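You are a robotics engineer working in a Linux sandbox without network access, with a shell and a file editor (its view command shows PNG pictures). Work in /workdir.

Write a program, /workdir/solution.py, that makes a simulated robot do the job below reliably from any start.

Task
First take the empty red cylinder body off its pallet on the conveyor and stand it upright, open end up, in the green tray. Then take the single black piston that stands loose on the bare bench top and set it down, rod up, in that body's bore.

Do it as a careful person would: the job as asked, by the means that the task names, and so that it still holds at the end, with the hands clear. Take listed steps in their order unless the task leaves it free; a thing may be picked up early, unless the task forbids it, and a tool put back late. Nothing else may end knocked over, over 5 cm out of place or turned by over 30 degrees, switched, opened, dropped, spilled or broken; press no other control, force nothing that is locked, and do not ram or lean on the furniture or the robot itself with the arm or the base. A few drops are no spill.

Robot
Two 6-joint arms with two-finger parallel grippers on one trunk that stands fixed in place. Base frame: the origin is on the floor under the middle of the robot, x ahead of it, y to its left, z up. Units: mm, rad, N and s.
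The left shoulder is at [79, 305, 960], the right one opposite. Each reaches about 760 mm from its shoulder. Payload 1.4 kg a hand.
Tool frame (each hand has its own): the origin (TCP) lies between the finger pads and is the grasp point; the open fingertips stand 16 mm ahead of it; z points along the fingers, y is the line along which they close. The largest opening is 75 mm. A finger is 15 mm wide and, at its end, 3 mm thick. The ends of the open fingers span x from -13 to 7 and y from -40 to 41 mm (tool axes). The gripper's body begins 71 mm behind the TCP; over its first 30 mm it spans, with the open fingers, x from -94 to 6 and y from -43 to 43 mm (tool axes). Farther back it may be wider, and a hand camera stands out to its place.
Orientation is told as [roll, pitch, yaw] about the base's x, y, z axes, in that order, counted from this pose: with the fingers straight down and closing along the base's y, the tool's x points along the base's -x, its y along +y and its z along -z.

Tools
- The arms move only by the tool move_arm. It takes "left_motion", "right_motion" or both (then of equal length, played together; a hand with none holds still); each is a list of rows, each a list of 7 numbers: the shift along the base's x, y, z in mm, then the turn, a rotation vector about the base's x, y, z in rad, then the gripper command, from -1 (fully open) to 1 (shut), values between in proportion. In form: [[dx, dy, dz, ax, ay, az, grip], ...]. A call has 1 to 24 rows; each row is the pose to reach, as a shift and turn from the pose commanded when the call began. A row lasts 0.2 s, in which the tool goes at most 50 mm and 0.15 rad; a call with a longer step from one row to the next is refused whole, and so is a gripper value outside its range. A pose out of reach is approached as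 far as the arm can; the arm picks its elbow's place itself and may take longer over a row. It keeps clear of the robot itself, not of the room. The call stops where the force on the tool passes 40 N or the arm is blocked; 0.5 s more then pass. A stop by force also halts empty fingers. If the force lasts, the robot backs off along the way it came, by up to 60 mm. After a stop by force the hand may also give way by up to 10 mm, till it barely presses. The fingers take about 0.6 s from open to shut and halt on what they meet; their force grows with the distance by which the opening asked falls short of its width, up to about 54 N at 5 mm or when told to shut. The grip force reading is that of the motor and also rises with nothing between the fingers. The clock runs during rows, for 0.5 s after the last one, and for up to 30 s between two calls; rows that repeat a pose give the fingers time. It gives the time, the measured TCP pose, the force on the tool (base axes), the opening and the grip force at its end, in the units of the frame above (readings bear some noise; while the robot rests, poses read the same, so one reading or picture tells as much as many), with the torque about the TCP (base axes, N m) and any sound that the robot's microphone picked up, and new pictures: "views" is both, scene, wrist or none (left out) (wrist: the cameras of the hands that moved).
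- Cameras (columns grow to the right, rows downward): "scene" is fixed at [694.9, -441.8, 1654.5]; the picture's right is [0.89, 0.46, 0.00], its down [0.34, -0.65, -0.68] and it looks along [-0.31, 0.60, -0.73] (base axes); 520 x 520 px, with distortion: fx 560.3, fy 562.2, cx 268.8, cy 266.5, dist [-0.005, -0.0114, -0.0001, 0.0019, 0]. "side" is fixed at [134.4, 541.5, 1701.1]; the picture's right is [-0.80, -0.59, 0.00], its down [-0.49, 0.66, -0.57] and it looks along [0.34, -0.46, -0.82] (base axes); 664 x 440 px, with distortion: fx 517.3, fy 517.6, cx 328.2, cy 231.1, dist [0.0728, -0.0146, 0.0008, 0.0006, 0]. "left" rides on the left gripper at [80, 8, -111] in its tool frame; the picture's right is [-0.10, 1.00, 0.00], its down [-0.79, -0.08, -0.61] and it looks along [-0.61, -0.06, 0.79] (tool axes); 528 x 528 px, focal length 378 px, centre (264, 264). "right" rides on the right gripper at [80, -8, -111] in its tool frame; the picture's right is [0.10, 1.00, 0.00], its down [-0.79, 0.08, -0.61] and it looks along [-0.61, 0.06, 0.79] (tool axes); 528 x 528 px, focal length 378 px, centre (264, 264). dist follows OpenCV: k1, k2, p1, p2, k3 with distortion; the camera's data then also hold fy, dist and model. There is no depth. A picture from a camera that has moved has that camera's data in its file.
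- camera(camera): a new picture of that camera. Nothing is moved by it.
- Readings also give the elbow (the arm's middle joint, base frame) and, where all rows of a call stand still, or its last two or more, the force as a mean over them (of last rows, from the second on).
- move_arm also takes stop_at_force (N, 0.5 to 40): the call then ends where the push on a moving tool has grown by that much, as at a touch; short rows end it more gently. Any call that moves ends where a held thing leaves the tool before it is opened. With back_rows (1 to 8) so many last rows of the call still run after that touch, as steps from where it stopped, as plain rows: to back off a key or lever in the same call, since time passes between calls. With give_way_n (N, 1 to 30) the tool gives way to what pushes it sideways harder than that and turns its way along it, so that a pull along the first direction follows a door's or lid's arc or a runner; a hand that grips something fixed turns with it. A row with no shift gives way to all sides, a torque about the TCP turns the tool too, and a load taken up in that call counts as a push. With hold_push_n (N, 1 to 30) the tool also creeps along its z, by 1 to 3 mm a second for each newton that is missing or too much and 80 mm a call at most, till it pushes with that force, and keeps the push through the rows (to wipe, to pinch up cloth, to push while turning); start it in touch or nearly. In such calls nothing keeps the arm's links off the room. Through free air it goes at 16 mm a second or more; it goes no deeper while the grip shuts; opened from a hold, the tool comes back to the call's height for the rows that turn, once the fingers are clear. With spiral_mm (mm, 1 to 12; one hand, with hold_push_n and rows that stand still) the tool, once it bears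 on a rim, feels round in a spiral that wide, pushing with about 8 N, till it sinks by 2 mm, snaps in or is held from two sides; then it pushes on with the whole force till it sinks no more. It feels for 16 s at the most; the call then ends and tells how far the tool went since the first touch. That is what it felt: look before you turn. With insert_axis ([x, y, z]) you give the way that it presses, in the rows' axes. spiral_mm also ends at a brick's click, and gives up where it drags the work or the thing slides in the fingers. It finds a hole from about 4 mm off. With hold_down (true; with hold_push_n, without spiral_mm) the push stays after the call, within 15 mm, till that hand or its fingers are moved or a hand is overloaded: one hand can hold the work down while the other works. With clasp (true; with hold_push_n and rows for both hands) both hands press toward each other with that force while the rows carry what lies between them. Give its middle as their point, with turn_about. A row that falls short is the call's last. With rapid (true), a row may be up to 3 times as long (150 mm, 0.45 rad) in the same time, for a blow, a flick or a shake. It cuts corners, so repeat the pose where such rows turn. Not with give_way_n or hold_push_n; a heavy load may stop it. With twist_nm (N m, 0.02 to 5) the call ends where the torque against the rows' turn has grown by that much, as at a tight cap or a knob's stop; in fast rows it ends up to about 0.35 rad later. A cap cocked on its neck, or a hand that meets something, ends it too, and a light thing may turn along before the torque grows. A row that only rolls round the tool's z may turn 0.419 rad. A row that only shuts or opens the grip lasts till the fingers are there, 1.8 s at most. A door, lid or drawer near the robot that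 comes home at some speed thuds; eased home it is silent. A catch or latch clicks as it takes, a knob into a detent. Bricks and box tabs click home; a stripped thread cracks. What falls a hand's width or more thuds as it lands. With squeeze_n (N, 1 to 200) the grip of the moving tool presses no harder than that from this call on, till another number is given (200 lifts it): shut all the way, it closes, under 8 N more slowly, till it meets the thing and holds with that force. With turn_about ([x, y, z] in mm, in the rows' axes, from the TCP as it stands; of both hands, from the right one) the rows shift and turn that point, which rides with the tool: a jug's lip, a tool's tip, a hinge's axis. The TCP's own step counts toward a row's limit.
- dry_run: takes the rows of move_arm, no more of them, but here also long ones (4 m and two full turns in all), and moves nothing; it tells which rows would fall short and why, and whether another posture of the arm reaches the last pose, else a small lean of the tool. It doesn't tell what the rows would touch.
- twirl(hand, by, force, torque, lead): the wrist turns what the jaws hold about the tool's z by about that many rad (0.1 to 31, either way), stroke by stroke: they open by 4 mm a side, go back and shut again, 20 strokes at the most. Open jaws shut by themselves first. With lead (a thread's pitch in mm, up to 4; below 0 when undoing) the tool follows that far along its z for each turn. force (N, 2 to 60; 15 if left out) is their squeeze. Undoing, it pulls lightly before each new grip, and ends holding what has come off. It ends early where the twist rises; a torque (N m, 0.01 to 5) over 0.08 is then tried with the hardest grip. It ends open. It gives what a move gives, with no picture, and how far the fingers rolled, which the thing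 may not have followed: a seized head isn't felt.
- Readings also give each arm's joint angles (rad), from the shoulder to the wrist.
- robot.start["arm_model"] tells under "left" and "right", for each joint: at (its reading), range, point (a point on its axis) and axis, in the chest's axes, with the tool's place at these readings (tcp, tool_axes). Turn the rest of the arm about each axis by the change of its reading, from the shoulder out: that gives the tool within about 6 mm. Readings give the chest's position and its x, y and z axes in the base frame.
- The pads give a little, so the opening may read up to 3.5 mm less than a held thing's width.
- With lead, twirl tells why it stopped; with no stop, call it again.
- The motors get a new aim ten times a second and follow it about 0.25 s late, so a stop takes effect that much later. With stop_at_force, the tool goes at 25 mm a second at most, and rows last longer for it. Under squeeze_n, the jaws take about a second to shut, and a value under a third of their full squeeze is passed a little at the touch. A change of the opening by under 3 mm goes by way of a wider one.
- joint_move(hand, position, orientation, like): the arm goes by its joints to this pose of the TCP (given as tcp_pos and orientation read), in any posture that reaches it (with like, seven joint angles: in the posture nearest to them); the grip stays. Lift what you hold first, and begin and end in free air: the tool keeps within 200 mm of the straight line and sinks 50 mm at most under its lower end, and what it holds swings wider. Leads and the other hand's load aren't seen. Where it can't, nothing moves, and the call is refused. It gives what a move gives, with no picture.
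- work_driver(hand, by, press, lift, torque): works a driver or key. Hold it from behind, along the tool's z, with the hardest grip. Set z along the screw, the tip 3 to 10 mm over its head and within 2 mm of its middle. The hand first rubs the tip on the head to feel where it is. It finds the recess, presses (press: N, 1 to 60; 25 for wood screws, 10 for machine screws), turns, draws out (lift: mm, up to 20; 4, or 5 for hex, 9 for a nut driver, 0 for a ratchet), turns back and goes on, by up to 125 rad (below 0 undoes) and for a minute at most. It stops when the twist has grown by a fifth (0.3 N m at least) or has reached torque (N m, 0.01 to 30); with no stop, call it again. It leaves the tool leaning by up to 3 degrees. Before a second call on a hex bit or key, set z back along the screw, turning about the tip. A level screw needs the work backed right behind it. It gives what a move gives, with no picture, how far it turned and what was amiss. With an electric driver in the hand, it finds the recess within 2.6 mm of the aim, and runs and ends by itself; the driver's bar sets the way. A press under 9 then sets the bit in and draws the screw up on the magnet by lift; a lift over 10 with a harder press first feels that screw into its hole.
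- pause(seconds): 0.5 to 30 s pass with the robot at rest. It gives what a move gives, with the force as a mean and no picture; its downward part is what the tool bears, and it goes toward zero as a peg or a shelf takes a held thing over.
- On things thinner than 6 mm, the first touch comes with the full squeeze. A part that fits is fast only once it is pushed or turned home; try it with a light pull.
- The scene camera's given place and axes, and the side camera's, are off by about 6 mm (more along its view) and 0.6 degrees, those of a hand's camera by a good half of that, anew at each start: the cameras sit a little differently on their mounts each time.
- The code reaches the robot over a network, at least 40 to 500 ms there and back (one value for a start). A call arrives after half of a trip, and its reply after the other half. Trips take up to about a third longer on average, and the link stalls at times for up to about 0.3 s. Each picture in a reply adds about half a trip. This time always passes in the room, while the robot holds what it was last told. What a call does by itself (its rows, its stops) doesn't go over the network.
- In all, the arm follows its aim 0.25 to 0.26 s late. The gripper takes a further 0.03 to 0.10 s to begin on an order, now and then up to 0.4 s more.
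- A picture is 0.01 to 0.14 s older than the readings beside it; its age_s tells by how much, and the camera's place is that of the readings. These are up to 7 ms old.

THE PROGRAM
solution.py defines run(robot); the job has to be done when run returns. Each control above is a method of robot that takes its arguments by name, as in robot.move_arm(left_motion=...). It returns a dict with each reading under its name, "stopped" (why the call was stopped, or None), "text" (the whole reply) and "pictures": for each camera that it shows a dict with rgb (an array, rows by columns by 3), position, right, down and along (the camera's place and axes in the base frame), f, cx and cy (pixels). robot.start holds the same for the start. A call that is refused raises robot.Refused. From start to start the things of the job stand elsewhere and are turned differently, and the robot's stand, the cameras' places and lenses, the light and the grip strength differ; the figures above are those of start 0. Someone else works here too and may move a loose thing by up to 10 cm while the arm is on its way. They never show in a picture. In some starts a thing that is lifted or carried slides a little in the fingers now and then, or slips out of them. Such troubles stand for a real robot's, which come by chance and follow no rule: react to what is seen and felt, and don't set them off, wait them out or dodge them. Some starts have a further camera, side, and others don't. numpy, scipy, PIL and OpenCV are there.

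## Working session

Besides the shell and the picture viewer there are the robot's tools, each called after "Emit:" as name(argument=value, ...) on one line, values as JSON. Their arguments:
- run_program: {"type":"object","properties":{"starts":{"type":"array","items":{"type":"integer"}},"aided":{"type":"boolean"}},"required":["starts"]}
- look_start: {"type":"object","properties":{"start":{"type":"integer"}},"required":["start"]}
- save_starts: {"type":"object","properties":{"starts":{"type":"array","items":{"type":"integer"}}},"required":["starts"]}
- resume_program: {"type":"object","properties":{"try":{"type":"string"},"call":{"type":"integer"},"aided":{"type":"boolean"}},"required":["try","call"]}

Start 0 reads:
time: 0.0
left_tcp_pos: [292.7, 375.7, 884.7]
left_orientation: [-0.005, -0.005, -0.011]
left_force: [-0.2, -0.2, 0.7]
left_torque: [0.0, -0.04, -0.03]
left_finger_gap: 75.1
left_grip_force: 0.1
left_joint angles: [-0.269, 0.126, 0.0, 2.079, 0.934, 1.564, -0.279]
left_elbow: [111.1, 313.9, 1221.9]
right_tcp_pos: [396.9, -302.7, 884.4]
right_orientation: [-0.007, 0.002, 0.0]
right_force: [-0.5, -0.5, 0.7]
right_torque: [-0.03, 0.02, 0.0]
right_finger_gap: 75.1
right_grip_force: 0.1
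right_joint angles: [-0.003, 0.468, 0.0, 1.628, 1.045, 1.578, -0.003]
right_elbow: [199.1, -301.1, 1196.0]
chest position: [-0.0, 0.3, 960.0]
chest axes: [[1.0, 0.0, 0.0], [0.0, 1.0, 0.0], [0.0, 0.0, 1.0]]
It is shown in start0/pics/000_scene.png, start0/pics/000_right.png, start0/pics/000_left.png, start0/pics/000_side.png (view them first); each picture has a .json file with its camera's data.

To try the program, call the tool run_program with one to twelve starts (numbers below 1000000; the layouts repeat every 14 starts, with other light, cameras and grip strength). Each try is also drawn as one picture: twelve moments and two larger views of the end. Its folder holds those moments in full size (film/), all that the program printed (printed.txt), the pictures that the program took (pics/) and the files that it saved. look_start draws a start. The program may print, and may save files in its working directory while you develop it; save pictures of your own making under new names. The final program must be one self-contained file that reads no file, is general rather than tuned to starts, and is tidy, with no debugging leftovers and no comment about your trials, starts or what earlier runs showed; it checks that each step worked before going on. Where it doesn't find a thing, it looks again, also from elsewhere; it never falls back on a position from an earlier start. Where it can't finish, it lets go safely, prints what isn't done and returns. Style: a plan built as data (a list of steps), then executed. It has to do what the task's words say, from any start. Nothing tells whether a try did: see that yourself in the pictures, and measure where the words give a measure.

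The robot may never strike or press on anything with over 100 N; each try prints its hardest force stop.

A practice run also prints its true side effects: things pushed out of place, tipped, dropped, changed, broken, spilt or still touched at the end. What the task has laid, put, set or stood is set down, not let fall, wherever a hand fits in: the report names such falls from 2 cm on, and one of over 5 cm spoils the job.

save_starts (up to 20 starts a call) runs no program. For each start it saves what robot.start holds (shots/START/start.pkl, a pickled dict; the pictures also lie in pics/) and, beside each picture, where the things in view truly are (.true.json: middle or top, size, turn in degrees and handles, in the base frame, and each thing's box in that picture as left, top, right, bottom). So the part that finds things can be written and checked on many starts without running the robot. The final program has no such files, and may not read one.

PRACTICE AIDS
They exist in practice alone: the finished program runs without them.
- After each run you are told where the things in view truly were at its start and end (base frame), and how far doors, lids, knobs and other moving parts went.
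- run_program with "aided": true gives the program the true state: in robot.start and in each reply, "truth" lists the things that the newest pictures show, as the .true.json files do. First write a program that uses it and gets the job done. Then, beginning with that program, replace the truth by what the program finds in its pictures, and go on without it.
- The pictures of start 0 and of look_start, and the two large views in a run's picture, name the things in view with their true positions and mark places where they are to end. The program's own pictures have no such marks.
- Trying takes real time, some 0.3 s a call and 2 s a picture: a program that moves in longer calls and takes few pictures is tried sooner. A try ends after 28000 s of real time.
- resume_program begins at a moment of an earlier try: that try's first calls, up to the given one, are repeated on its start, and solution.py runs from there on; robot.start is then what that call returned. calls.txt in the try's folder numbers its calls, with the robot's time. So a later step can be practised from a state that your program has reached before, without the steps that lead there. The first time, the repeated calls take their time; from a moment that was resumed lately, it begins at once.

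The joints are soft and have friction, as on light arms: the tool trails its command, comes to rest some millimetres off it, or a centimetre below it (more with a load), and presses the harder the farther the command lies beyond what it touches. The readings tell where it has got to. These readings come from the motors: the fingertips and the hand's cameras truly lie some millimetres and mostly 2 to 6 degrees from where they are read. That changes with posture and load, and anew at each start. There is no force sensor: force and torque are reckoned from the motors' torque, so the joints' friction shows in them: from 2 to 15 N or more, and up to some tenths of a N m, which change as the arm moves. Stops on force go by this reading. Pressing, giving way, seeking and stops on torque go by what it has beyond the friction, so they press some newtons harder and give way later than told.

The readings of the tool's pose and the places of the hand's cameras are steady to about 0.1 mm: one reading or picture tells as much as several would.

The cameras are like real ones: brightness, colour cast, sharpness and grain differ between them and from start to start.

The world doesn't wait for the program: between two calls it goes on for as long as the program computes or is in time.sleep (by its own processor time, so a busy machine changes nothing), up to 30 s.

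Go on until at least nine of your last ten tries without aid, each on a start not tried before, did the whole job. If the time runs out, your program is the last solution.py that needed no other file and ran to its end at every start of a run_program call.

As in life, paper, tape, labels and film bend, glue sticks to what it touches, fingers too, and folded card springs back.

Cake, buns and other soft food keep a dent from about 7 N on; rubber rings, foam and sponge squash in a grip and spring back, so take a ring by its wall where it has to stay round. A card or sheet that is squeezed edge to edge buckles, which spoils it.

```bash
cd /workdir && ls -laR . | head -50 && for f in start0/pics/*.json; do echo $f; cat $f; echo; done; nproc; free -g; python3 -V; pip list 2>/dev/null
```

```text
.:
total 16
drwxr-xr-x  4 agent agent 4096 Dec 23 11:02 .
drwxr-xr-x 22 root  root  4096 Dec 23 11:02 ..
drwxr-xr-x  2 agent agent 4096 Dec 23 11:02 pics
drwxr-xr-x  3 agent agent 4096 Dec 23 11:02 start0

./pics:
total 8
drwxr-xr-x 2 agent agent 4096 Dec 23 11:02 .
drwxr-xr-x 4 agent agent 4096 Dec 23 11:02 ..

./start0:
total 12
drwxr-xr-x 3 agent agent 4096 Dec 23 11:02 .
drwxr-xr-x 4 agent agent 4096 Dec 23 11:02 ..
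drwxr-xr-x 2 agent agent 4096 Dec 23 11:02 pics

./start0/pics:
total 1628
drwxr-xr-x 2 agent agent   4096 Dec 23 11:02 .
drwxr-xr-x 3 agent agent   4096 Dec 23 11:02 ..
-rw-r--r-- 1 agent agent    197 Jan  1  1970 000_left.json
-rw-r--r-- 1 agent agent 325618 Jan  1  1970 000_left.png
-rw-r--r-- 1 agent agent    196 Jan  1  1970 000_right.json
-rw-r--r-- 1 agent agent 406553 Jan  1  1970 000_right.png
-rw-r--r-- 1 agent agent    274 Jan  1  1970 000_scene.json
-rw-r--r-- 1 agent agent 433310 Jan  1  1970 000_scene.png
-rw-r--r-- 1 agent agent    275 Jan  1  1970 000_side.json
-rw-r--r-- 1 agent agent 469007 Jan  1  1970 000_side.png
start0/pics/000_left.json
{"position": [212.0, 385.2, 994.8], "right": [0.1079, 0.9942, -0.0033], "down": [0.7829, -0.0829, 0.6166], "along": [0.6127, -0.0691, -0.7872], "f": 377.6, "cx": 264.0, "cy": 264.0, "age_s": 0.049}
start0/pics/000_right.json
{"position": [316.8, -310.2, 995.7], "right": [-0.0976, 0.9952, -0.0059], "down": [0.7872, 0.0809, 0.6113], "along": [0.6088, 0.055, -0.7914], "f": 377.6, "cx": 264.0, "cy": 264.0, "age_s": 0.038}
start0/pics/000_scene.json
{"position": [694.9, -441.8, 1654.5], "right": [0.8873, 0.4612, 0.0], "down": [0.3389, -0.652, -0.6783], "along": [-0.3128, 0.6019, -0.7348], "f": 560.3, "cx": 268.8, "cy": 266.5, "fy": 562.2, "dist": [-0.005, -0.0114, -0.0001, 0.0019, 0], "model": "radial", "age_s": 0.035}
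start0/pics/000_side.json
{"position": [134.4, 541.5, 1701.1], "right": [-0.8048, -0.5935, 0.0], "down": [-0.4894, 0.6637, -0.5657], "along": [0.3357, -0.4553, -0.8246], "f": 517.3, "cx": 328.2, "cy": 231.1, "fy": 517.6, "dist": [0.0728, -0.0146, 0.0008, 0.0006, 0], "model": "radial", "age_s": 0.034}
2
               total        used        free      shared  buff/cache   available
Mem:               3           0           3           0           0           3
Swap:              0           0           0
Python 3.13.15
```

View /workdir/start0/pics/000_scene.png

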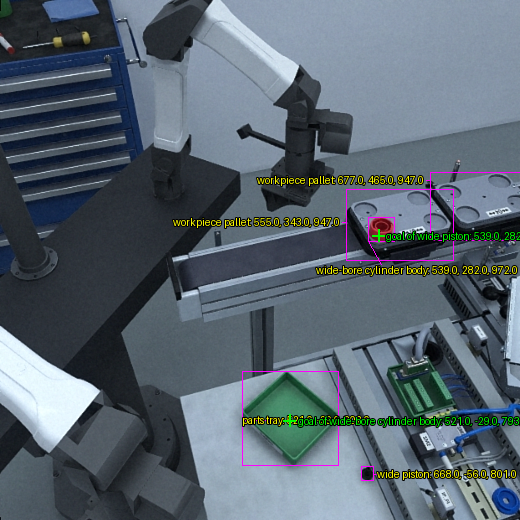

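View /workdir/start0/pics/000_right.png

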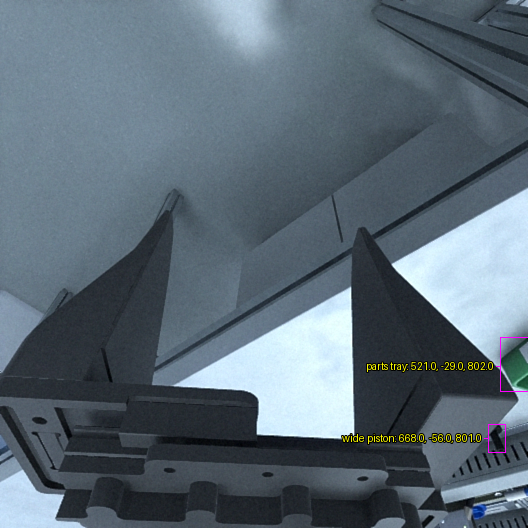

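View /workdir/start0/pics/000_left.png

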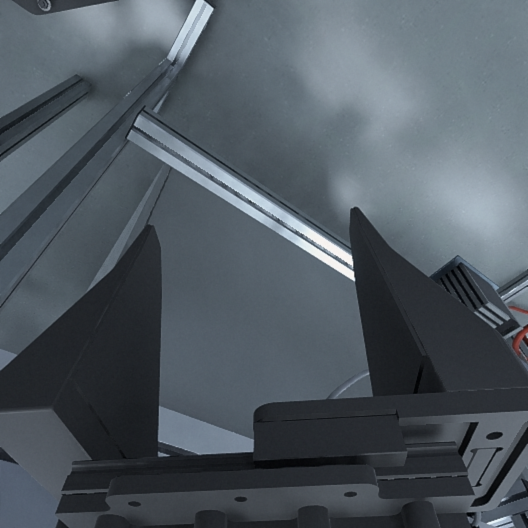

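View /workdir/start0/pics/000_side.png

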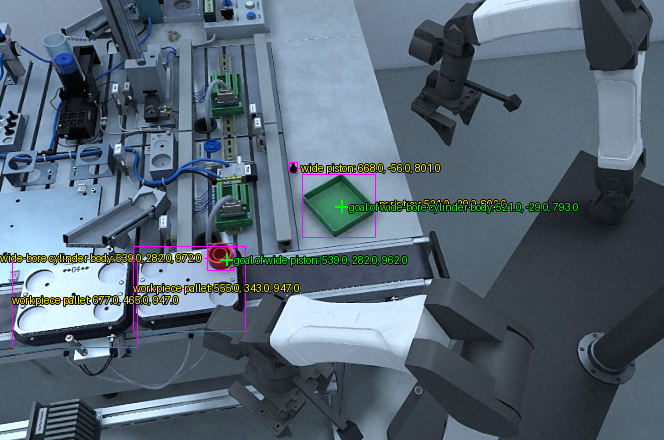

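Emit:
save_starts(starts=[0,1,2,3,4,5,6,7,8,9,10,11,12,13,14,15,16,17,18,19])

```text
shots/0: start.pkl, pics/000_scene.true.json, pics/000_right.true.json, pics/000_left.true.json, pics/000_side.true.json
shots/1: start.pkl, pics/000_scene.true.json, pics/000_right.true.json, pics/000_left.true.json, pics/000_side.true.json
shots/2: start.pkl, pics/000_scene.true.json, pics/000_right.true.json, pics/000_left.true.json, pics/000_side.true.json
shots/3: start.pkl, pics/000_scene.true.json, pics/000_right.true.json, pics/000_left.true.json, pics/000_side.true.json
shots/4: start.pkl, pics/000_scene.true.json, pics/000_right.true.json, pics/000_left.true.json, pics/000_side.true.json
shots/5: start.pkl, pics/000_scene.true.json, pics/000_right.true.json, pics/000_left.true.json, pics/000_side.true.json
shots/6: start.pkl, pics/000_scene.true.json, pics/000_right.true.json, pics/000_left.true.json, pics/000_side.true.json
shots/7: start.pkl, pics/000_scene.true.json, pics/000_right.true.json, pics/000_left.true.json, pics/000_side.true.json
shots/8: start.pkl, pics/000_scene.true.json, pics/000_right.true.json, pics/000_left.true.json, pics/000_side.true.json
shots/9: start.pkl, pics/000_scene.true.json, pics/000_right.true.json, pics/000_left.true.json, pics/000_side.true.json
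shots/10: start.pkl, pics/000_scene.true.json, pics/000_right.true.json, pics/000_left.true.json, pics/000_side.true.json
shots/11: start.pkl, pics/000_scene.true.json, pics/000_right.true.json, pics/000_left.true.json, pics/000_side.true.json
shots/12: start.pkl, pics/000_scene.true.json, pics/000_right.true.json, pics/000_left.true.json, pics/000_side.true.json
shots/13: start.pkl, pics/000_scene.true.json, pics/000_right.true.json, pics/000_left.true.json, pics/000_side.true.json
shots/14: start.pkl, pics/000_scene.true.json, pics/000_right.true.json, pics/000_left.true.json, pics/000_side.true.json
shots/15: start.pkl, pics/000_scene.true.json, pics/000_right.true.json, pics/000_left.true.json, pics/000_side.true.json
shots/16: start.pkl, pics/000_scene.true.json, pics/000_right.true.json, pics/000_left.true.json, pics/000_side.true.json
shots/17: start.pkl, pics/000_scene.true.json, pics/000_right.true.json, pics/000_left.true.json, pics/000_side.true.json
shots/18: start.pkl, pics/000_scene.true.json, pics/000_right.true.json, pics/000_left.true.json, pics/000_side.true.json
shots/19: start.pkl, pics/000_scene.true.json, pics/000_right.true.json, pics/000_left.true.json, pics/000_side.true.json
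```

```bash
cd /workdir && ls -R shots/0 && for f in shots/0/pics/*.true.json; do echo $f; cat $f; echo; done; python3 -c "
import pickle,numpy,scipy,cv2
print(numpy.__version__,scipy.__version__,cv2.__version__)
s=pickle.load(open('shots/0/start.pkl','rb'))
for k,v in s.items():
    if k=='pictures':
        for n,p in v.items(): print(n,{a:(b if a!='rgb' else b.shape) for a,b in p.items()})
    else: print(k,repr(v))
"
```

```text
shots/0:
pics
start.pkl

shots/0/pics:
000_left.json
000_left.png
000_left.true.json
000_right.json
000_right.png
000_right.true.json
000_scene.json
000_scene.png
000_scene.true.json
000_side.json
000_side.png
000_side.true.json
shots/0/pics/000_left.true.json
{"time_s": 0.0, "things": [{"name": "wide-bore cylinder body", "centre": [539.0, 282.0, 972.0], "size": [40.0, 40.0, 25.0], "yaw": 55.0, "tilt": 0, "foot_top_z": [959.0, 984.0]}, {"name": "good tray", "top": [521.0, -29.0, 793.0], "size": [112.0, 102.0], "yaw": -17.0}, {"name": "wide piston", "centre": [668.0, -56.0, 801.0], "size": [19.0, 19.0, 23.0], "yaw": -121.0, "tilt": 0, "foot_top_z": [790.0, 813.0]}, {"name": "pallet body bore", "top": [539.0, 282.0, 962.0], "size": [20.0, 20.0], "yaw": -45.0}, {"name": "workpiece pallet", "centre": [555.0, 343.0, 947.0], "size": [125.0, 171.0, 36.0], "yaw": -45.0, "tilt": 0, "foot_top_z": [929.0, 965.0]}, {"name": "parts tray", "centre": [521.0, -29.0, 802.0], "size": [120.0, 110.0, 25.0], "yaw": -17.0, "tilt": 0, "foot_top_z": [790.0, 815.0]}, {"name": "workpiece pallet", "centre": [677.0, 465.0, 947.0], "size": [125.0, 171.0, 36.0], "yaw": -45.0, "tilt": 0, "foot_top_z": [929.0, 965.0]}]}
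shots/0/pics/000_right.true.json
{"time_s": 0.0, "things": [{"name": "wide-bore cylinder body", "centre": [539.0, 282.0, 972.0], "size": [40.0, 40.0, 25.0], "yaw": 55.0, "tilt": 0, "foot_top_z": [959.0, 984.0]}, {"name": "good tray", "top": [521.0, -29.0, 793.0], "size": [112.0, 102.0], "yaw": -17.0}, {"name": "wide piston", "centre": [668.0, -56.0, 801.0], "size": [19.0, 19.0, 23.0], "yaw": -121.0, "tilt": 0, "foot_top_z": [790.0, 813.0], "box": [488, 424, 505, 452]}, {"name": "pallet body bore", "top": [539.0, 282.0, 962.0], "size": [20.0, 20.0], "yaw": -45.0}, {"name": "workpiece pallet", "centre": [555.0, 343.0, 947.0], "size": [125.0, 171.0, 36.0], "yaw": -45.0, "tilt": 0, "foot_top_z": [929.0, 965.0]}, {"name": "parts tray", "centre": [521.0, -29.0, 802.0], "size": [120.0, 110.0, 25.0], "yaw": -17.0, "tilt": 0, "foot_top_z": [790.0, 815.0], "box": [500, 337, 528, 391]}, {"name": "workpiece pallet", "centre": [677.0, 465.0, 947.0], "size": [125.0, 171.0, 36.0], "yaw": -45.0, "tilt": 0, "foot_top_z": [929.0, 965.0]}]}
shots/0/pics/000_scene.true.json
{"time_s": 0.0, "things": [{"name": "wide-bore cylinder body", "centre": [539.0, 282.0, 972.0], "size": [40.0, 40.0, 25.0], "yaw": 55.0, "tilt": 0, "foot_top_z": [959.0, 984.0], "box": [368, 217, 394, 241]}, {"name": "good tray", "top": [521.0, -29.0, 793.0], "size": [112.0, 102.0], "yaw": -17.0}, {"name": "wide piston", "centre": [668.0, -56.0, 801.0], "size": [19.0, 19.0, 23.0], "yaw": -121.0, "tilt": 0, "foot_top_z": [790.0, 813.0], "box": [361, 466, 373, 480]}, {"name": "pallet body bore", "top": [539.0, 282.0, 962.0], "size": [20.0, 20.0], "yaw": -45.0}, {"name": "workpiece pallet", "centre": [555.0, 343.0, 947.0], "size": [125.0, 171.0, 36.0], "yaw": -45.0, "tilt": 0, "foot_top_z": [929.0, 965.0], "box": [346, 189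, 453, 260]}, {"name": "parts tray", "centre": [521.0, -29.0, 802.0], "size": [120.0, 110.0, 25.0], "yaw": -17.0, "tilt": 0, "foot_top_z": [790.0, 815.0], "box": [242, 371, 338, 465]}, {"name": "workpiece pallet", "centre": [677.0, 465.0, 947.0], "size": [125.0, 171.0, 36.0], "yaw": -45.0, "tilt": 0, "foot_top_z": [929.0, 965.0], "box": [430, 172, 536, 240]}]}
shots/0/pics/000_side.true.json
{"time_s": 0.0, "things": [{"name": "wide-bore cylinder body", "centre": [539.0, 282.0, 972.0], "size": [40.0, 40.0, 25.0], "yaw": 55.0, "tilt": 0, "foot_top_z": [959.0, 984.0], "box": [207, 243, 234, 270]}, {"name": "good tray", "top": [521.0, -29.0, 793.0], "size": [112.0, 102.0], "yaw": -17.0}, {"name": "wide piston", "centre": [668.0, -56.0, 801.0], "size": [19.0, 19.0, 23.0], "yaw": -121.0, "tilt": 0, "foot_top_z": [790.0, 813.0], "box": [289, 162, 297, 173]}, {"name": "pallet body bore", "top": [539.0, 282.0, 962.0], "size": [20.0, 20.0], "yaw": -45.0}, {"name": "workpiece pallet", "centre": [555.0, 343.0, 947.0], "size": [125.0, 171.0, 36.0], "yaw": -45.0, "tilt": 0, "foot_top_z": [929.0, 965.0], "box": [133, 246, 245, 331]}, {"name": "parts tray", "centre": [521.0, -29.0, 802.0], "size": [120.0, 110.0, 25.0], "yaw": -17.0, "tilt": 0, "foot_top_z": [790.0, 815.0], "box": [302, 174, 375, 237]}, {"name": "workpiece pallet", "centre": [677.0, 465.0, 947.0], "size": [125.0, 171.0, 36.0], "yaw": -45.0, "tilt": 0, "foot_top_z": [929.0, 965.0], "box": [12, 259, 137, 347]}]}
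2.3.5 1.16.1 4.12.0
stopped None
text 'time: 0.0\nleft_tcp_pos: [292.7, 375.7, 884.7]\nleft_orientation: [-0.005, -0.005, -0.011]\nleft_force: [-0.2, -0.2, 0.7]\nleft_torque: [0.0, -0.04, -0.03]\nleft_finger_gap: 75.1\nleft_grip_force: 0.1\nleft_joint angles: [-0.269, 0.126, 0.0, 2.079, 0.934, 1.564, -0.279]\nleft_elbow: [111.1, 313.9, 1221.9]\nright_tcp_pos: [396.9, -302.7, 884.4]\nright_orientation: [-0.007, 0.002, 0.0]\nright_force: [-0.5, -0.5, 0.7]\nright_torque: [-0.03, 0.02, 0.0]\nright_finger_gap: 75.1\nright_grip_force: 0.1\nright_joint angles: [-0.003, 0.468, 0.0, 1.628, 1.045, 1.578, -0.003]\nright_elbow: [199.1, -301.1, 1196.0]\nchest position: [-0.0, 0.3, 960.0]\nchest axes: [[1.0, 0.0, 0.0], [0.0, 1.0, 0.0], [0.0, 0.0, 1.0]]'
time 0.0
left_tcp_pos [292.7, 375.7, 884.7]
left_orientation [-0.005, -0.005, -0.011]
left_force [-0.2, -0.2, 0.7]
left_torque [0.0, -0.04, -0.03]
left_finger_gap 75.1
left_grip_force 0.1
left_joint angles [-0.269, 0.126, 0.0, 2.079, 0.934, 1.564, -0.279]
left_elbow [111.1, 313.9, 1221.9]
right_tcp_pos [396.9, -302.7, 884.4]
right_orientation [-0.007, 0.002, 0.0]
right_force [-0.5, -0.5, 0.7]
right_torque [-0.03, 0.02, 0.0]
right_finger_gap 75.1
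right_grip_force 0.1
right_joint angles [-0.003, 0.468, 0.0, 1.628, 1.045, 1.578, -0.003]
right_elbow [199.1, -301.1, 1196.0]
chest position [-0.0, 0.3, 960.0]
chest axes [[1.0, 0.0, 0.0], [0.0, 1.0, 0.0], [0.0, 0.0, 1.0]]
scene {'position': array([ 694.9, -441.8, 1654.5]), 'right': array([0.8873, 0.4612, 0.    ]), 'down': array([ 0.3389, -0.652 , -0.6783]), 'along': array([-0.3128,  0.6019, -0.7348]), 'f': 560.3, 'cx': 268.8, 'cy': 266.5, 'fy': 562.2, 'dist': array([-0.005 , -0.0114, -0.0001,  0.0019,  0.    ]), 'model': 'radial', 'age_s': 0.035, 'rgb': (520, 520, 3)}
right {'position': array([ 316.8, -310.2,  995.7]), 'right': array([-0.0976,  0.9952, -0.0059]), 'down': array([0.7872, 0.0809, 0.6113]), 'along': array([ 0.6088,  0.055 , -0.7914]), 'f': 377.6, 'cx': 264.0, 'cy': 264.0, 'age_s': 0.038, 'rgb': (528, 528, 3)}
left {'position': array([212. , 385.2, 994.8]), 'right': array([ 0.1079,  0.9942, -0.0033]), 'down': array([ 0.7829, -0.0829,  0.6166]), 'along': array([ 0.6127, -0.0691, -0.7872]), 'f': 377.6, 'cx': 264.0, 'cy': 264.0, 'age_s': 0.049, 'rgb': (528, 528, 3)}
side {'position': array([ 134.4,  541.5, 1701.1]), 'right': array([-0.8048, -0.5935,  0.    ]), 'down': array([-0.4894,  0.6637, -0.5657]), 'along': array([ 0.3357, -0.4553, -0.8246]), 'f': 517.3, 'cx': 328.2, 'cy': 231.1, 'fy': 517.6, 'dist': array([ 0.0728, -0.0146,  0.0008,  0.0006,  0.    ]), 'model': 'radial', 'age_s': 0.034, 'rgb': (440, 664, 3)}
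arm_model {'left': {'at': [-0.26948, 0.12619, 0.0, 2.07781, 0.93427, 1.56451, -0.27978], 'range': [[-2.58309, 3.01942], [-1.53589, 2.05949], [0.0, 0.0], [0.03491, 3.05433], [-1.53589, 1.53589], [0.03491, 3.10669], [-2.05949, 2.05949]], 'point': [[60.0, 300.0, -40.9], [79.3, 305.3, 0.0], [79.3, 305.3, 0.0], [111.3, 314.2, 261.9], [335.9, 376.2, 165.3], [374.2, 386.8, 91.4], [336.3, 376.1, 56.0]], 'axis': [[0.0, 0.0, -1.0], [-0.2662, 0.9639, 0.0], [0.0, 0.0, 0.0], [-0.2662, 0.9639, 0.0], [-0.2662, 0.9639, 0.0], [0.9639, 0.2662, 0.0032], [-0.0048, 0.0053, 1.0]], 'slides': [False, False, False, False, False, False, False], 'tcp': [292.9, 375.8, -75.2], 'tool_axes': [[-0.9999, 0.0103, -0.0048], [0.0103, 0.9999, -0.0052], [0.0048, -0.0053, -1.0]]}, 'right': {'at': [-0.00384, 0.46792, 0.0, 1.62892, 1.04598, 1.5783, -0.00419], 'range': [[-2.58309, 3.01942], [-1.53589, 2.05949], [0.0, 0.0], [0.03491, 3.05433], [-1.53589, 1.53589], [0.03491, 3.10669], [-2.05949, 2.05949]], 'point': [[60.0, -300.0, -40.9], [80.0, -300.1, 0.0], [80.0, -300.1, 0.0], [199.1, -300.5, 235.6], [441.1, -301.4, 164.5], [480.5, -301.6, 90.5], [441.0, -301.7, 55.2]], 'axis': [[0.0, 0.0, 1.0], [0.0038, 1.0, 0.0], [0.0, 0.0, 0.0], [0.0038, 1.0, 0.0], [0.0038, 1.0, 0.0], [-1.0, 0.0038, 0.001], [-0.0011, -0.0075, -1.0]], 'slides': [False, False, False, False, False, False, False], 'tcp': [396.8, -302.7, -75.7], 'tool_axes': [[-1.0, -0.0003, 0.0011], [-0.0003, 1.0, -0.0075], [-0.0011, -0.0075, -1.0]]}}
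```

```bash
cd /workdir && cat > summ.py <<'E'
import pickle,json,sys,glob,numpy as np,cv2
ids=[int(a) for a in sys.argv[1:]]
for i in ids:
    s=pickle.load(open(f'shots/{i}/start.pkl','rb'))
    t=json.load(open(f'shots/{i}/pics/000_scene.true.json'))['things']
    p=s['pictures']
    print('==',i,list(p), 'L',s['left_tcp_pos'],s['left_orientation'],'R',s['right_tcp_pos'],s['right_orientation'],'chest',s['chest position'])
    for c in ('scene','side'):
        if c in p: print('   ',c,p[c]['position'],p[c]['along'],p[c]['rgb'].shape,p[c]['f'],p[c].get('model'),p[c].get('dist'))
    print('    hand',p['left']['rgb'].shape,p['left']['f'],p['right']['f'])
    for o in t:
        print('     ',o['name'],o.get('centre',o.get('top')),o['size'],o['yaw'],o.get('foot_top_z'),o.get('box'))
E
python3 summ.py $(seq 0 19)
```

```text
== 0 ['scene', 'right', 'left', 'side'] L [292.7, 375.7, 884.7] [-0.005, -0.005, -0.011] R [396.9, -302.7, 884.4] [-0.007, 0.002, 0.0] chest [-0.0, 0.3, 960.0]
    scene [ 694.9 -441.8 1654.5] [-0.3128  0.6019 -0.7348] (520, 520, 3) 560.3 radial [-0.005  -0.0114 -0.0001  0.0019  0.    ]
    side [ 134.4  541.5 1701.1] [ 0.3357 -0.4553 -0.8246] (440, 664, 3) 517.3 radial [ 0.0728 -0.0146  0.0008  0.0006  0.    ]
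    hand (528, 528, 3) 377.6 377.6
      wide-bore cylinder body [539.0, 282.0, 972.0] [40.0, 40.0, 25.0] 55.0 [959.0, 984.0] [368, 217, 394, 241]
      good tray [521.0, -29.0, 793.0] [112.0, 102.0] -17.0 None None
      wide piston [668.0, -56.0, 801.0] [19.0, 19.0, 23.0] -121.0 [790.0, 813.0] [361, 466, 373, 480]
      pallet body bore [539.0, 282.0, 962.0] [20.0, 20.0] -45.0 None None
      workpiece pallet [555.0, 343.0, 947.0] [125.0, 171.0, 36.0] -45.0 [929.0, 965.0] [346, 189, 453, 260]
      parts tray [521.0, -29.0, 802.0] [120.0, 110.0, 25.0] -17.0 [790.0, 815.0] [242, 371, 338, 465]
      workpiece pallet [677.0, 465.0, 947.0] [125.0, 171.0, 36.0] -45.0 [929.0, 965.0] [430, 172, 536, 240]
== 1 ['scene', 'right', 'left', 'side'] L [398.1, 300.9, 885.1] [-0.009, -0.004, 0.0] R [396.5, -300.8, 884.3] [0.005, 0.002, 0.002] chest [0.2, -0.1, 959.8]
    scene [ 612.9  627.8 1537.7] [-0.1774 -0.7858 -0.5925] (520, 520, 3) 627.8 radial [-0.005  -0.0114 -0.0001  0.0019  0.    ]
    side [1094.    52.9 1502.5] [-0.7771 -0.1366 -0.6143] (440, 664, 3) 606.4 radial [ 0.0728 -0.0146  0.0008  0.0006  0.    ]
    hand (528, 528, 3) 377.6 377.6
      wide-bore cylinder body [681.0, 68.0, 972.0] [40.0, 40.0, 25.0] 10.0 [959.0, 984.0] [89, 358, 125, 394]
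      good tray [362.0, -166.0, 793.0] [112.0, 102.0] -106.0 None None
      wide piston [440.0, -295.0, 801.0] [19.0, 19.0, 23.0] 5.0 [790.0, 813.0] [240, 272, 250, 286]
      pallet body bore [681.0, 68.0, 962.0] [20.0, 20.0] -90.0 None None
      parts tray [362.0, -166.0, 802.0] [120.0, 110.0, 25.0] -106.0 [790.0, 815.0] [270, 287, 337, 345]
      fallen cylinder cap [716.0, -362.0, 795.0] [40.0, 40.0, 10.0] -70.0 [790.0, 800.0] [84, 275, 106, 290]
      workpiece pallet [734.0, 100.0, 947.0] [125.0, 171.0, 36.0] -90.0 [929.0, 965.0] [-1, 367, 142, 484]
== 2 ['scene', 'right', 'left', 'side'] L [306.5, 300.8, 885.0] [-0.005, -0.005, 0.0] R [397.3, -297.6, 884.1] [0.005, -0.002, 0.009] chest [0.1, 0.1, 960.0]
    scene [1030.9  239.2 1542.3] [-0.6732 -0.3048 -0.6738] (520, 520, 3) 709.0 radial [-0.005  -0.0114 -0.0001  0.0019  0.    ]
    side [  79.9  368.6 1674.8] [ 0.4736 -0.4896 -0.7322] (440, 664, 3) 606.4 radial [ 0.0728 -0.0146  0.0008  0.0006  0.    ]
    hand (528, 528, 3) 377.6 377.6
      wide-bore cylinder body [681.0, 118.0, 972.0] [40.0, 40.0, 25.0] 10.0 [959.0, 984.0] [280, 425, 323, 474]
      good tray [417.0, -106.0, 793.0] [112.0, 102.0] 19.0 None None
      wide piston [469.0, -215.0, 801.0] [19.0, 19.0, 23.0] 33.0 [790.0, 813.0] [133, 311, 146, 328]
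      pallet body bore [681.0, 118.0, 962.0] [20.0, 20.0] -90.0 None None
      parts tray [417.0, -106.0, 802.0] [120.0, 110.0, 25.0] 19.0 [790.0, 815.0] [178, 279, 265, 355]
      fallen cylinder cap [716.0, -312.0, 795.0] [40.0, 40.0, 10.0] -70.0 [790.0, 800.0] None
== 3 ['scene', 'right', 'left', 'side'] L [308.7, 299.8, 884.5] [-0.009, -0.014, -0.002] R [393.8, -303.0, 884.5] [-0.007, 0.012, 0.0] chest [-0.1, -0.2, 959.8]
    scene [ 911.1 -314.9 1626.3] [-0.5297  0.4085 -0.7434] (520, 520, 3) 556.5 radial [-0.005  -0.0114 -0.0001  0.0019  0.    ]
    side [ 523.   569.9 1626.4] [-0.0545 -0.6928 -0.7191] (440, 664, 3) 606.4 radial [ 0.0728 -0.0146  0.0008  0.0006  0.    ]
    hand (528, 528, 3) 377.6 377.6
      wide-bore cylinder body [681.0, 118.0, 972.0] [40.0, 40.0, 25.0] 10.0 [959.0, 984.0] [396, 319, 428, 350]
      good tray [388.0, -154.0, 793.0] [112.0, 102.0] 78.0 None None
      wide piston [530.0, -181.0, 801.0] [19.0, 19.0, 23.0] 95.0 [790.0, 813.0] [180, 426, 192, 440]
      pallet body bore [681.0, 118.0, 962.0] [20.0, 20.0] -90.0 None None
      parts tray [388.0, -154.0, 802.0] [120.0, 110.0, 25.0] 78.0 [790.0, 815.0] [111, 320, 199, 401]
      fallen cylinder cap [716.0, -312.0, 795.0] [40.0, 40.0, 10.0] -70.0 [790.0, 800.0] None
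== 4 ['scene', 'right', 'left', 'side'] L [377.9, 407.9, 885.6] [0.005, 0.0, -0.01] R [397.4, -299.3, 884.7] [0.005, -0.002, 0.007] chest [-0.1, -0.2, 960.0]
    scene [ 665.2 -643.7 1465.6] [-0.2872  0.7847 -0.5494] (520, 520, 3) 518.5 radial [-0.005  -0.0114 -0.0001  0.0019  0.    ]
    side [ 119.5  488.  1674.4] [ 0.3643 -0.4581 -0.8108] (440, 664, 3) 488.7 radial [ 0.0728 -0.0146  0.0008  0.0006  0.    ]
    hand (528, 528, 3) 377.6 377.6
      wide-bore cylinder body [681.0, 218.0, 972.0] [40.0, 40.0, 25.0] 10.0 [959.0, 984.0] [426, 242, 451, 262]
      good tray [488.0, 45.0, 793.0] [112.0, 102.0] -170.0 None None
      wide piston [474.0, -201.0, 801.0] [19.0, 19.0, 23.0] 155.0 [790.0, 813.0] [241, 459, 254, 476]
      pallet body bore [681.0, 218.0, 962.0] [20.0, 20.0] -90.0 None None
      fallen cylinder cap [716.0, -212.0, 795.0] [40.0, 40.0, 10.0] -70.0 [790.0, 800.0] [398, 517, 429, 540]
      parts tray [488.0, 45.0, 802.0] [120.0, 110.0, 25.0] -170.0 [790.0, 815.0] [267, 331, 340, 389]
      workpiece pallet [734.0, 250.0, 947.0] [125.0, 171.0, 36.0] -90.0 [929.0, 965.0] [417, 233, 517, 294]
== 5 ['scene', 'right', 'left', 'side'] L [397.2, 302.7, 885.0] [0.005, -0.002, -0.002] R [399.0, -297.5, 874.7] [0.007, -0.009, 0.008] chest [0.1, 0.0, 959.9]
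    scene [1087.3   47.2 1565.2] [-0.7074 -0.119  -0.6967] (520, 520, 3) 706.2 radial [-0.005  -0.0114 -0.0001  0.0019  0.    ]
    side [ 654.2  607.1 1565.6] [-0.1692 -0.7546 -0.634 ] (440, 664, 3) 606.4 radial [ 0.0728 -0.0146  0.0008  0.0006  0.    ]
    hand (528, 528, 3) 377.6 377.6
      wide-bore cylinder body [731.0, 68.0, 972.0] [40.0, 40.0, 25.0] 10.0 [959.0, 984.0] [337, 450, 384, 501]
      good tray [398.0, -161.0, 793.0] [112.0, 102.0] -18.0 None None
      wide piston [550.0, -206.0, 801.0] [19.0, 19.0, 23.0] 85.0 [790.0, 813.0] [144, 381, 158, 400]
      pallet body bore [731.0, 68.0, 962.0] [20.0, 20.0] -90.0 None None
      parts tray [398.0, -161.0, 802.0] [120.0, 110.0, 25.0] -18.0 [790.0, 815.0] [155, 267, 260, 355]
      fallen cylinder cap [766.0, -362.0, 795.0] [40.0, 40.0, 10.0] -70.0 [790.0, 800.0] None
      workpiece pallet [784.0, 100.0, 947.0] [125.0, 171.0, 36.0] -90.0 [929.0, 965.0] [319, 458, 461, 538]
== 6 ['scene', 'right', 'left', 'side'] L [378.1, 408.5, 884.6] [0.005, 0.002, -0.009] R [398.4, -302.8, 883.7] [-0.005, -0.005, 0.002] chest [-0.1, 0.0, 960.0]
    scene [  28.7  634.2 1996.4] [ 0.3017 -0.4392 -0.8462] (520, 520, 3) 671.7 radial [-0.005  -0.0114 -0.0001  0.0019  0.    ]
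    side [1069.   -64.3 1569.9] [-0.7363  0.1766 -0.6532] (440, 664, 3) 606.4 radial [ 0.0728 -0.0146  0.0008  0.0006  0.    ]
    hand (528, 528, 3) 377.6 377.6
      wide-bore cylinder body [681.0, 218.0, 972.0] [40.0, 40.0, 25.0] 10.0 [959.0, 984.0] [102, 226, 126, 251]
      good tray [442.0, -86.0, 793.0] [112.0, 102.0] 13.0 None None
      wide piston [405.0, -185.0, 801.0] [19.0, 19.0, 23.0] 47.0 [790.0, 813.0] [342, 214, 350, 224]
      pallet body bore [681.0, 218.0, 962.0] [20.0, 20.0] -90.0 None None
      parts tray [442.0, -86.0, 802.0] [120.0, 110.0, 25.0] 13.0 [790.0, 815.0] [273, 210, 342, 271]
      fallen cylinder cap [716.0, -212.0, 795.0] [40.0, 40.0, 10.0] -70.0 [790.0, 800.0] [230, 146, 247, 159]
      workpiece pallet [734.0, 250.0, 947.0] [125.0, 171.0, 36.0] -90.0 [929.0, 965.0] [32, 204, 136, 289]Traceback (most recent call last):
  File "/workdir/summ.py", line 12, in <module>
    print('     ',o['name'],o.get('centre',o.get('top')),o['size'],o['yaw'],o.get('foot_top_z'),o.get('box'))
                                                         ~^^^^^^^^
KeyError: 'size'
```

```bash
cd /workdir && mkdir -p v && cat > mont.py <<'E'
import sys,cv2,numpy as np
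def mont(files,out,cols=4,size=480,labels=None):
    ims=[]
    for k,f in enumerate(files):
        im=cv2.imread(f) if isinstance(f,str) else f
        if im is None: continue
        s=size/max(im.shape[:2])
        im=cv2.resize(im,None,fx=s,fy=s,interpolation=cv2.INTER_AREA if s<1 else cv2.INTER_CUBIC)
        c=np.zeros((size,size,3),np.uint8); c[:im.shape[0],:im.shape[1]]=im[:size,:size]
        cv2.putText(c,labels[k] if labels else (f[-28:] if isinstance(f,str) else str(k)),(4,16),0,0.5,(0,255,255),1)
        ims.append(c)
    while len(ims)%cols: ims.append(np.zeros_like(ims[0]))
    cv2.imwrite(out,np.vstack([np.hstack(ims[i:i+cols]) for i in range(0,len(ims),cols)]))
if __name__=='__main__':
    mont(sys.argv[4:],sys.argv[1],int(sys.argv[2]),int(sys.argv[3]))
E
python3 mont.py v/a.png 3 600 $(for i in 0 1 2 3 4 5; do echo shots/$i/pics/000_scene.png; done)
python3 mont.py v/b.png 4 500 $(for i in 6 7 8 9 10 11 12 13; do echo shots/$i/pics/000_scene.png; done)
```

```text
(no output)
```

```bash
cd /workdir && sed -i "s/o\['size'\],o\['yaw'\]/o.get('size'),o.get('yaw')/" summ.py && python3 summ.py $(seq 7 19) | grep -v "hand (528, 528, 3) 377.6 377.6" | sed 's/radial.*//'
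```

```text
== 7 ['scene', 'right', 'left', 'side'] L [292.9, 376.3, 884.9] [-0.001, -0.003, -0.011] R [398.3, -298.5, 884.3] [0.007, -0.005, 0.009] chest [-0.1, 0.1, 960.0]
    scene [ 177.1  681.1 1544.4] [ 0.3013 -0.6598 -0.6884] (520, 520, 3) 565.4 
    side [1086.   299.5 1544.9] [-0.7221 -0.3354 -0.605 ] (440, 664, 3) 606.4 
      wide-bore cylinder body [539.0, 282.0, 972.0] [40.0, 40.0, 25.0] 55.0 [959.0, 984.0] [131, 295, 163, 327]
      good tray [503.0, -105.0, 793.0] [112.0, 102.0] -65.0 None None
      wide piston [674.0, -202.0, 801.0] [19.0, 19.0, 23.0] 103.0 [790.0, 813.0] [224, 191, 232, 203]
      pallet body bore [539.0, 282.0, 962.0] [20.0, 20.0] -45.0 None None
      parts tray [503.0, -105.0, 802.0] [120.0, 110.0, 25.0] -65.0 [790.0, 815.0] [254, 219, 311, 267]
      workpiece pallet [555.0, 343.0, 947.0] [125.0, 171.0, 36.0] -45.0 [929.0, 965.0] [46, 303, 176, 411]
      workpiece pallet [677.0, 465.0, 947.0] [125.0, 171.0, 36.0] -45.0 [929.0, 965.0] [-1, 335, 52, 435]
== 8 ['scene', 'right', 'left', 'side'] L [397.7, 299.4, 884.1] [-0.007, -0.002, -0.004] R [397.5, -297.4, 874.4] [0.007, -0.002, 0.009] chest [0.0, -0.1, 960.0]
    scene [  97.6  495.1 1603.1] [ 0.392  -0.5958 -0.701 ] (520, 520, 3) 515.4 
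    side [1024.   409.7 1473.1] [-0.6202 -0.5386 -0.5703] (440, 664, 3) 606.4 
      wide-bore cylinder body [731.0, 68.0, 972.0] [40.0, 40.0, 25.0] 10.0 [959.0, 984.0] [96, 229, 121, 252]
      good tray [394.0, -185.0, 793.0] [112.0, 102.0] 37.0 None None
      wide piston [540.0, -216.0, 801.0] [19.0, 19.0, 23.0] -49.0 [790.0, 813.0] [276, 255, 285, 266]
      pallet body bore [731.0, 68.0, 962.0] [20.0, 20.0] -90.0 None None
      parts tray [394.0, -185.0, 802.0] [120.0, 110.0, 25.0] 37.0 [790.0, 815.0] [300, 272, 365, 320]
      fallen cylinder cap [766.0, -362.0, 795.0] [40.0, 40.0, 10.0] -70.0 [790.0, 800.0] [229, 189, 245, 200]
      workpiece pallet [784.0, 100.0, 947.0] [125.0, 171.0, 36.0] -90.0 [929.0, 965.0] [26, 214, 131, 291]
== 9 ['scene', 'right', 'left', 'side'] L [295.2, 376.6, 885.7] [-0.002, -0.012, -0.011] R [393.2, -298.4, 885.1] [0.005, 0.014, 0.005] chest [-0.0, -0.0, 960.0]
    scene [ 976.5  522.  1477.8] [-0.6446 -0.5397 -0.5414] (520, 520, 3) 681.1 
    side [ 836.1 -500.2 1485. ] [-0.5065  0.6432 -0.5742] (440, 664, 3) 447.9 
      wide-bore cylinder body [539.0, 282.0, 972.0] [40.0, 40.0, 25.0] 55.0 [959.0, 984.0] [347, 407, 389, 451]
      good tray [493.0, -111.0, 793.0] [112.0, 102.0] 152.0 None None
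      wide piston [634.0, -57.0, 801.0] [19.0, 19.0, 23.0] -18.0 [790.0, 813.0] [94, 431, 110, 451]
      pallet body bore [539.0, 282.0, 962.0] [20.0, 20.0] -45.0 None None
      parts tray [493.0, -111.0, 802.0] [120.0, 110.0, 25.0] 152.0 [790.0, 815.0] [105, 330, 202, 407]
      workpiece pallet [555.0, 343.0, 947.0] [125.0, 171.0, 36.0] -45.0 [929.0, 965.0] [334, 413, 499, 538]
      workpiece pallet [677.0, 465.0, 947.0] [125.0, 171.0, 36.0] -45.0 [929.0, 965.0] None
== 10 ['scene', 'right', 'left', 'side'] L [377.9, 406.2, 885.6] [-0.007, -0.002, -0.01] R [398.2, -298.6, 884.7] [0.005, -0.005, 0.007] chest [-0.1, 0.1, 960.1]
    scene [ 962.2  303.8 1654.8] [-0.5575 -0.3158 -0.7678] (520, 520, 3) 709.0 
    side [  22.   431.7 1655.4] [ 0.5318 -0.5061 -0.679 ] (440, 664, 3) 606.4 
      wide-bore cylinder body [681.0, 168.0, 972.0] [40.0, 40.0, 25.0] 10.0 [959.0, 984.0] [264, 438, 304, 484]
      good tray [444.0, -69.0, 793.0] [112.0, 102.0] 96.0 None None
      wide piston [479.0, -162.0, 801.0] [19.0, 19.0, 23.0] 99.0 [790.0, 813.0] [148, 290, 160, 306]
      pallet body bore [681.0, 168.0, 962.0] [20.0, 20.0] -90.0 None None
      parts tray [444.0, -69.0, 802.0] [120.0, 110.0, 25.0] 96.0 [790.0, 815.0] [165, 261, 269, 349]
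      fallen cylinder cap [716.0, -262.0, 795.0] [40.0, 40.0, 10.0] -70.0 [790.0, 800.0] [-1, 379, 10, 405]
      workpiece pallet [734.0, 200.0, 947.0] [125.0, 171.0, 36.0] -90.0 [929.0, 965.0] [209, 441, 373, 538]
== 11 ['scene', 'right', 'left', 'side'] L [374.8, 408.1, 886.4] [0.005, 0.014, 0.002] R [397.8, -301.7, 884.6] [-0.002, -0.004, 0.002] chest [-0.1, 0.0, 960.0]
    scene [1078.3  -27.1 1598.5] [-0.728   0.0462 -0.684 ] (520, 520, 3) 626.5 
    side [ 547.3  362.7 1849.5] [-0.1319 -0.412  -0.9016] (440, 664, 3) 578.4 
      wide-bore cylinder body [681.0, 168.0, 972.0] [40.0, 40.0, 25.0] 10.0 [959.0, 984.0] [396, 390, 435, 429]
      good tray [359.0, -8.0, 793.0] [112.0, 102.0] -60.0 None None
      wide piston [468.0, -294.0, 801.0] [19.0, 19.0, 23.0] 169.0 [790.0, 813.0] [69, 364, 83, 379]
      pallet body bore [681.0, 168.0, 962.0] [20.0, 20.0] -90.0 None None
      parts tray [359.0, -8.0, 802.0] [120.0, 110.0, 25.0] -60.0 [790.0, 815.0] [209, 274, 300, 349]
      fallen cylinder cap [716.0, -262.0, 795.0] [40.0, 40.0, 10.0] -70.0 [790.0, 800.0] [55, 513, 87, 537]
      workpiece pallet [734.0, 200.0, 947.0] [125.0, 171.0, 36.0] -90.0 [929.0, 965.0] [383, 393, 527, 538]
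      cap feed button [590.0, -695.0, 840.0] None None None None
== 12 ['scene', 'right', 'left', 'side'] L [397.2, 299.7, 885.1] [0.005, 0.0, -0.011] R [397.0, -302.0, 884.2] [-0.002, 0.0, 0.002] chest [-0.0, 0.0, 959.9]
    scene [ 560.4  628.8 1536.6] [-0.1022 -0.8046 -0.585 ] (520, 520, 3) 634.9 
    side [1054.8  107.8 1536.1] [-0.7278 -0.1731 -0.6636] (440, 664, 3) 606.4 
      wide-bore cylinder body [681.0, 68.0, 972.0] [40.0, 40.0, 25.0] 10.0 [959.0, 984.0] [94, 373, 131, 409]
      good tray [456.0, -101.0, 793.0] [112.0, 102.0] 129.0 None None
      wide piston [380.0, -215.0, 801.0] [19.0, 19.0, 23.0] -168.0 [790.0, 813.0] [307, 318, 318, 333]
      pallet body bore [681.0, 68.0, 962.0] [20.0, 20.0] -90.0 None None
      parts tray [456.0, -101.0, 802.0] [120.0, 110.0, 25.0] 129.0 [790.0, 815.0] [230, 336, 329, 390]
      fallen cylinder cap [716.0, -362.0, 795.0] [40.0, 40.0, 10.0] -70.0 [790.0, 800.0] [114, 286, 135, 301]
      workpiece pallet [734.0, 100.0, 947.0] [125.0, 171.0, 36.0] -90.0 [929.0, 965.0] [-1, 382, 144, 493]
== 13 ['scene', 'right', 'left', 'side'] L [305.2, 302.2, 887.1] [0.006, 0.0, 0.0] R [400.4, -300.1, 886.1] [-0.007, -0.015, 0.009] chest [0.1, 0.1, 960.0]
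    scene [ 583.7  467.3 1710.2] [-0.1453 -0.5761 -0.8044] (520, 520, 3) 604.3 
    side [1392.5   30.8 1694.5] [-0.8113 -0.014  -0.5844] (440, 664, 3) 606.4 
      wide-bore cylinder body [681.0, 118.0, 972.0] [40.0, 40.0, 25.0] 10.0 [959.0, 984.0] [112, 392, 147, 429]
      good tray [358.0, -130.0, 793.0] [112.0, 102.0] 57.0 None None
      wide piston [382.0, -238.0, 801.0] [19.0, 19.0, 23.0] -6.0 [790.0, 813.0] [276, 235, 286, 247]
      pallet body bore [681.0, 118.0, 962.0] [20.0, 20.0] -90.0 None None
      parts tray [358.0, -130.0, 802.0] [120.0, 110.0, 25.0] 57.0 [790.0, 815.0] [271, 246, 347, 319]
      fallen cylinder cap [716.0, -312.0, 795.0] [40.0, 40.0, 10.0] -70.0 [790.0, 800.0] [93, 240, 114, 257]
== 14 ['scene', 'right', 'left', 'side'] L [292.5, 376.1, 884.6] [0.0, -0.004, 0.005] R [397.0, -300.2, 884.2] [0.007, 0.002, 0.0] chest [0.0, 0.1, 959.9]
    scene [  47.4  551.9 1648.7] [ 0.4289 -0.4713 -0.7707] (520, 520, 3) 620.1 
    side [ 991.4  -13.6 1648.8] [-0.6232  0.1587 -0.7658] (440, 664, 3) 457.1 
      wide-bore cylinder body [539.0, 282.0, 972.0] [40.0, 40.0, 25.0] 55.0 [959.0, 984.0] [119, 257, 150, 288]
      good tray [521.0, -29.0, 793.0] [112.0, 102.0] -17.0 None None
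      wide piston [668.0, -56.0, 801.0] [19.0, 19.0, 23.0] -121.0 [790.0, 813.0] [237, 187, 246, 199]
      pallet body bore [539.0, 282.0, 962.0] [20.0, 20.0] -45.0 None None
      workpiece pallet [555.0, 343.0, 947.0] [125.0, 171.0, 36.0] -45.0 [929.0, 965.0] [27, 264, 161, 351]
      parts tray [521.0, -29.0, 802.0] [120.0, 110.0, 25.0] -17.0 [790.0, 815.0] [247, 203, 332, 275]
      workpiece pallet [677.0, 465.0, 947.0] [125.0, 171.0, 36.0] -45.0 [929.0, 965.0] [-1, 266, 39, 353]
== 15 ['scene', 'right', 'left', 'side'] L [398.0, 299.8, 884.9] [0.005, -0.004, -0.01] R [396.7, -300.7, 884.5] [0.005, 0.002, 0.002] chest [-0.1, -0.0, 960.0]
    scene [ 611.8  493.6 1670.4] [-0.1754 -0.6344 -0.7528] (520, 520, 3) 624.1 
    side [1243.4    1.9 1871.2] [-0.6759 -0.0617 -0.7344] (440, 664, 3) 606.4 
      wide-bore cylinder body [681.0, 68.0, 972.0] [40.0, 40.0, 25.0] 10.0 [959.0, 984.0] [111, 382, 146, 418]
      good tray [362.0, -166.0, 793.0] [112.0, 102.0] -106.0 None None
      wide piston [440.0, -295.0, 801.0] [19.0, 19.0, 23.0] 5.0 [790.0, 813.0] [241, 246, 251, 259]
      pallet body bore [681.0, 68.0, 962.0] [20.0, 20.0] -90.0 None None
      parts tray [362.0, -166.0, 802.0] [120.0, 110.0, 25.0] -106.0 [790.0, 815.0] [275, 264, 339, 324]
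      fallen cylinder cap [716.0, -362.0, 795.0] [40.0, 40.0, 10.0] -70.0 [790.0, 800.0] [87, 251, 109, 267]
      workpiece pallet [734.0, 100.0, 947.0] [125.0, 171.0, 36.0] -90.0 [929.0, 965.0] [21, 386, 167, 510]
== 16 ['scene', 'right', 'left', 'side'] L [306.7, 298.2, 886.3] [-0.005, -0.006, -0.009] R [398.0, -300.1, 885.6] [-0.007, -0.006, 0.009] chest [0.1, 0.1, 960.1]
    scene [ 537.2  603.6 1578.1] [-0.0669 -0.7465 -0.6621] (520, 520, 3) 604.2 
    side [1058.8  143.2 1545.2] [-0.7127 -0.201  -0.672 ] (440, 664, 3) 606.4 
      wide-bore cylinder body [681.0, 118.0, 972.0] [40.0, 40.0, 25.0] 10.0 [959.0, 984.0] [108, 358, 143, 393]
      good tray [417.0, -106.0, 793.0] [112.0, 102.0] 19.0 None None
      wide piston [469.0, -215.0, 801.0] [19.0, 19.0, 23.0] 33.0 [790.0, 813.0] [263, 278, 273, 292]
      pallet body bore [681.0, 118.0, 962.0] [20.0, 20.0] -90.0 None None
      parts tray [417.0, -106.0, 802.0] [120.0, 110.0, 25.0] 19.0 [790.0, 815.0] [260, 291, 347, 360]
      fallen cylinder cap [716.0, -312.0, 795.0] [40.0, 40.0, 10.0] -70.0 [790.0, 800.0] [130, 254, 150, 269]
== 17 ['scene', 'right', 'left', 'side'] L [308.7, 299.6, 884.5] [0.003, -0.014, -0.01] R [393.8, -299.6, 884.2] [0.007, 0.014, 0.002] chest [-0.2, 0.0, 959.9]
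    scene [ 725.1  623.7 1484.8] [-0.295  -0.7699 -0.5659] (520, 520, 3) 709.0 
    side [ 847.9 -207.9 1715.5] [-0.4557  0.2856 -0.8431] (440, 664, 3) 606.4 
      wide-bore cylinder body [681.0, 118.0, 972.0] [40.0, 40.0, 25.0] 10.0 [959.0, 984.0] [104, 398, 149, 442]
      good tray [388.0, -154.0, 793.0] [112.0, 102.0] 78.0 None None
      wide piston [530.0, -181.0, 801.0] [19.0, 19.0, 23.0] 95.0 [790.0, 813.0] [192, 329, 204, 346]
      pallet body bore [681.0, 118.0, 962.0] [20.0, 20.0] -90.0 None None
      parts tray [388.0, -154.0, 802.0] [120.0, 110.0, 25.0] 78.0 [790.0, 815.0] [251, 292, 335, 359]
      fallen cylinder cap [716.0, -312.0, 795.0] [40.0, 40.0, 10.0] -70.0 [790.0, 800.0] [49, 310, 75, 328]
== 18 ['scene', 'right', 'left', 'side'] L [378.3, 408.4, 885.4] [0.007, 0.002, -0.01] R [397.4, -299.2, 884.6] [0.005, -0.002, 0.007] chest [-0.1, 0.0, 960.0]
    scene [1001.8  481.9 1528.5] [-0.5988 -0.497  -0.628 ] (520, 520, 3) 709.0 
    side [ 892.5 -482.  1528.6] [-0.4358  0.6529 -0.6195] (440, 664, 3) 498.9 
      wide-bore cylinder body [681.0, 218.0, 972.0] [40.0, 40.0, 25.0] 10.0 [959.0, 984.0] [266, 425, 307, 473]
      good tray [488.0, 45.0, 793.0] [112.0, 102.0] -170.0 None None
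      wide piston [474.0, -201.0, 801.0] [19.0, 19.0, 23.0] 155.0 [790.0, 813.0] [157, 284, 169, 301]
      pallet body bore [681.0, 218.0, 962.0] [20.0, 20.0] -90.0 None None
      fallen cylinder cap [716.0, -212.0, 795.0] [40.0, 40.0, 10.0] -70.0 [790.0, 800.0] [15, 369, 45, 393]
      parts tray [488.0, 45.0, 802.0] [120.0, 110.0, 25.0] -170.0 [790.0, 815.0] [222, 325, 331, 419]
      workpiece pallet [734.0, 250.0, 947.0] [125.0, 171.0, 36.0] -90.0 [929.0, 965.0] [172, 442, 378, 538]
== 19 ['scene', 'right', 'left', 'side'] L [397.2, 302.7, 885.0] [0.005, -0.003, -0.002] R [399.2, -297.5, 874.8] [0.007, -0.009, 0.009] chest [-0.1, -0.2, 959.9]
    scene [ 974.2  423.4 1521.7] [-0.5511 -0.5477 -0.6296] (520, 520, 3) 709.0 
    side [1453.4 -105.3 1645.1] [-0.8382  0.0559 -0.5425] (440, 664, 3) 606.4 
      wide-bore cylinder body [731.0, 68.0, 972.0] [40.0, 40.0, 25.0] 10.0 [959.0, 984.0] [161, 406, 205, 453]
      good tray [398.0, -161.0, 793.0] [112.0, 102.0] -18.0 None None
      wide piston [550.0, -206.0, 801.0] [19.0, 19.0, 23.0] 85.0 [790.0, 813.0] [159, 321, 172, 338]
      pallet body bore [731.0, 68.0, 962.0] [20.0, 20.0] -90.0 None None
      parts tray [398.0, -161.0, 802.0] [120.0, 110.0, 25.0] -18.0 [790.0, 815.0] [210, 256, 309, 330]
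      fallen cylinder cap [766.0, -362.0, 795.0] [40.0, 40.0, 10.0] -70.0 [790.0, 800.0] None
      workpiece pallet [784.0, 100.0, 947.0] [125.0, 171.0, 36.0] -90.0 [929.0, 965.0] [55, 421, 266, 538]
```

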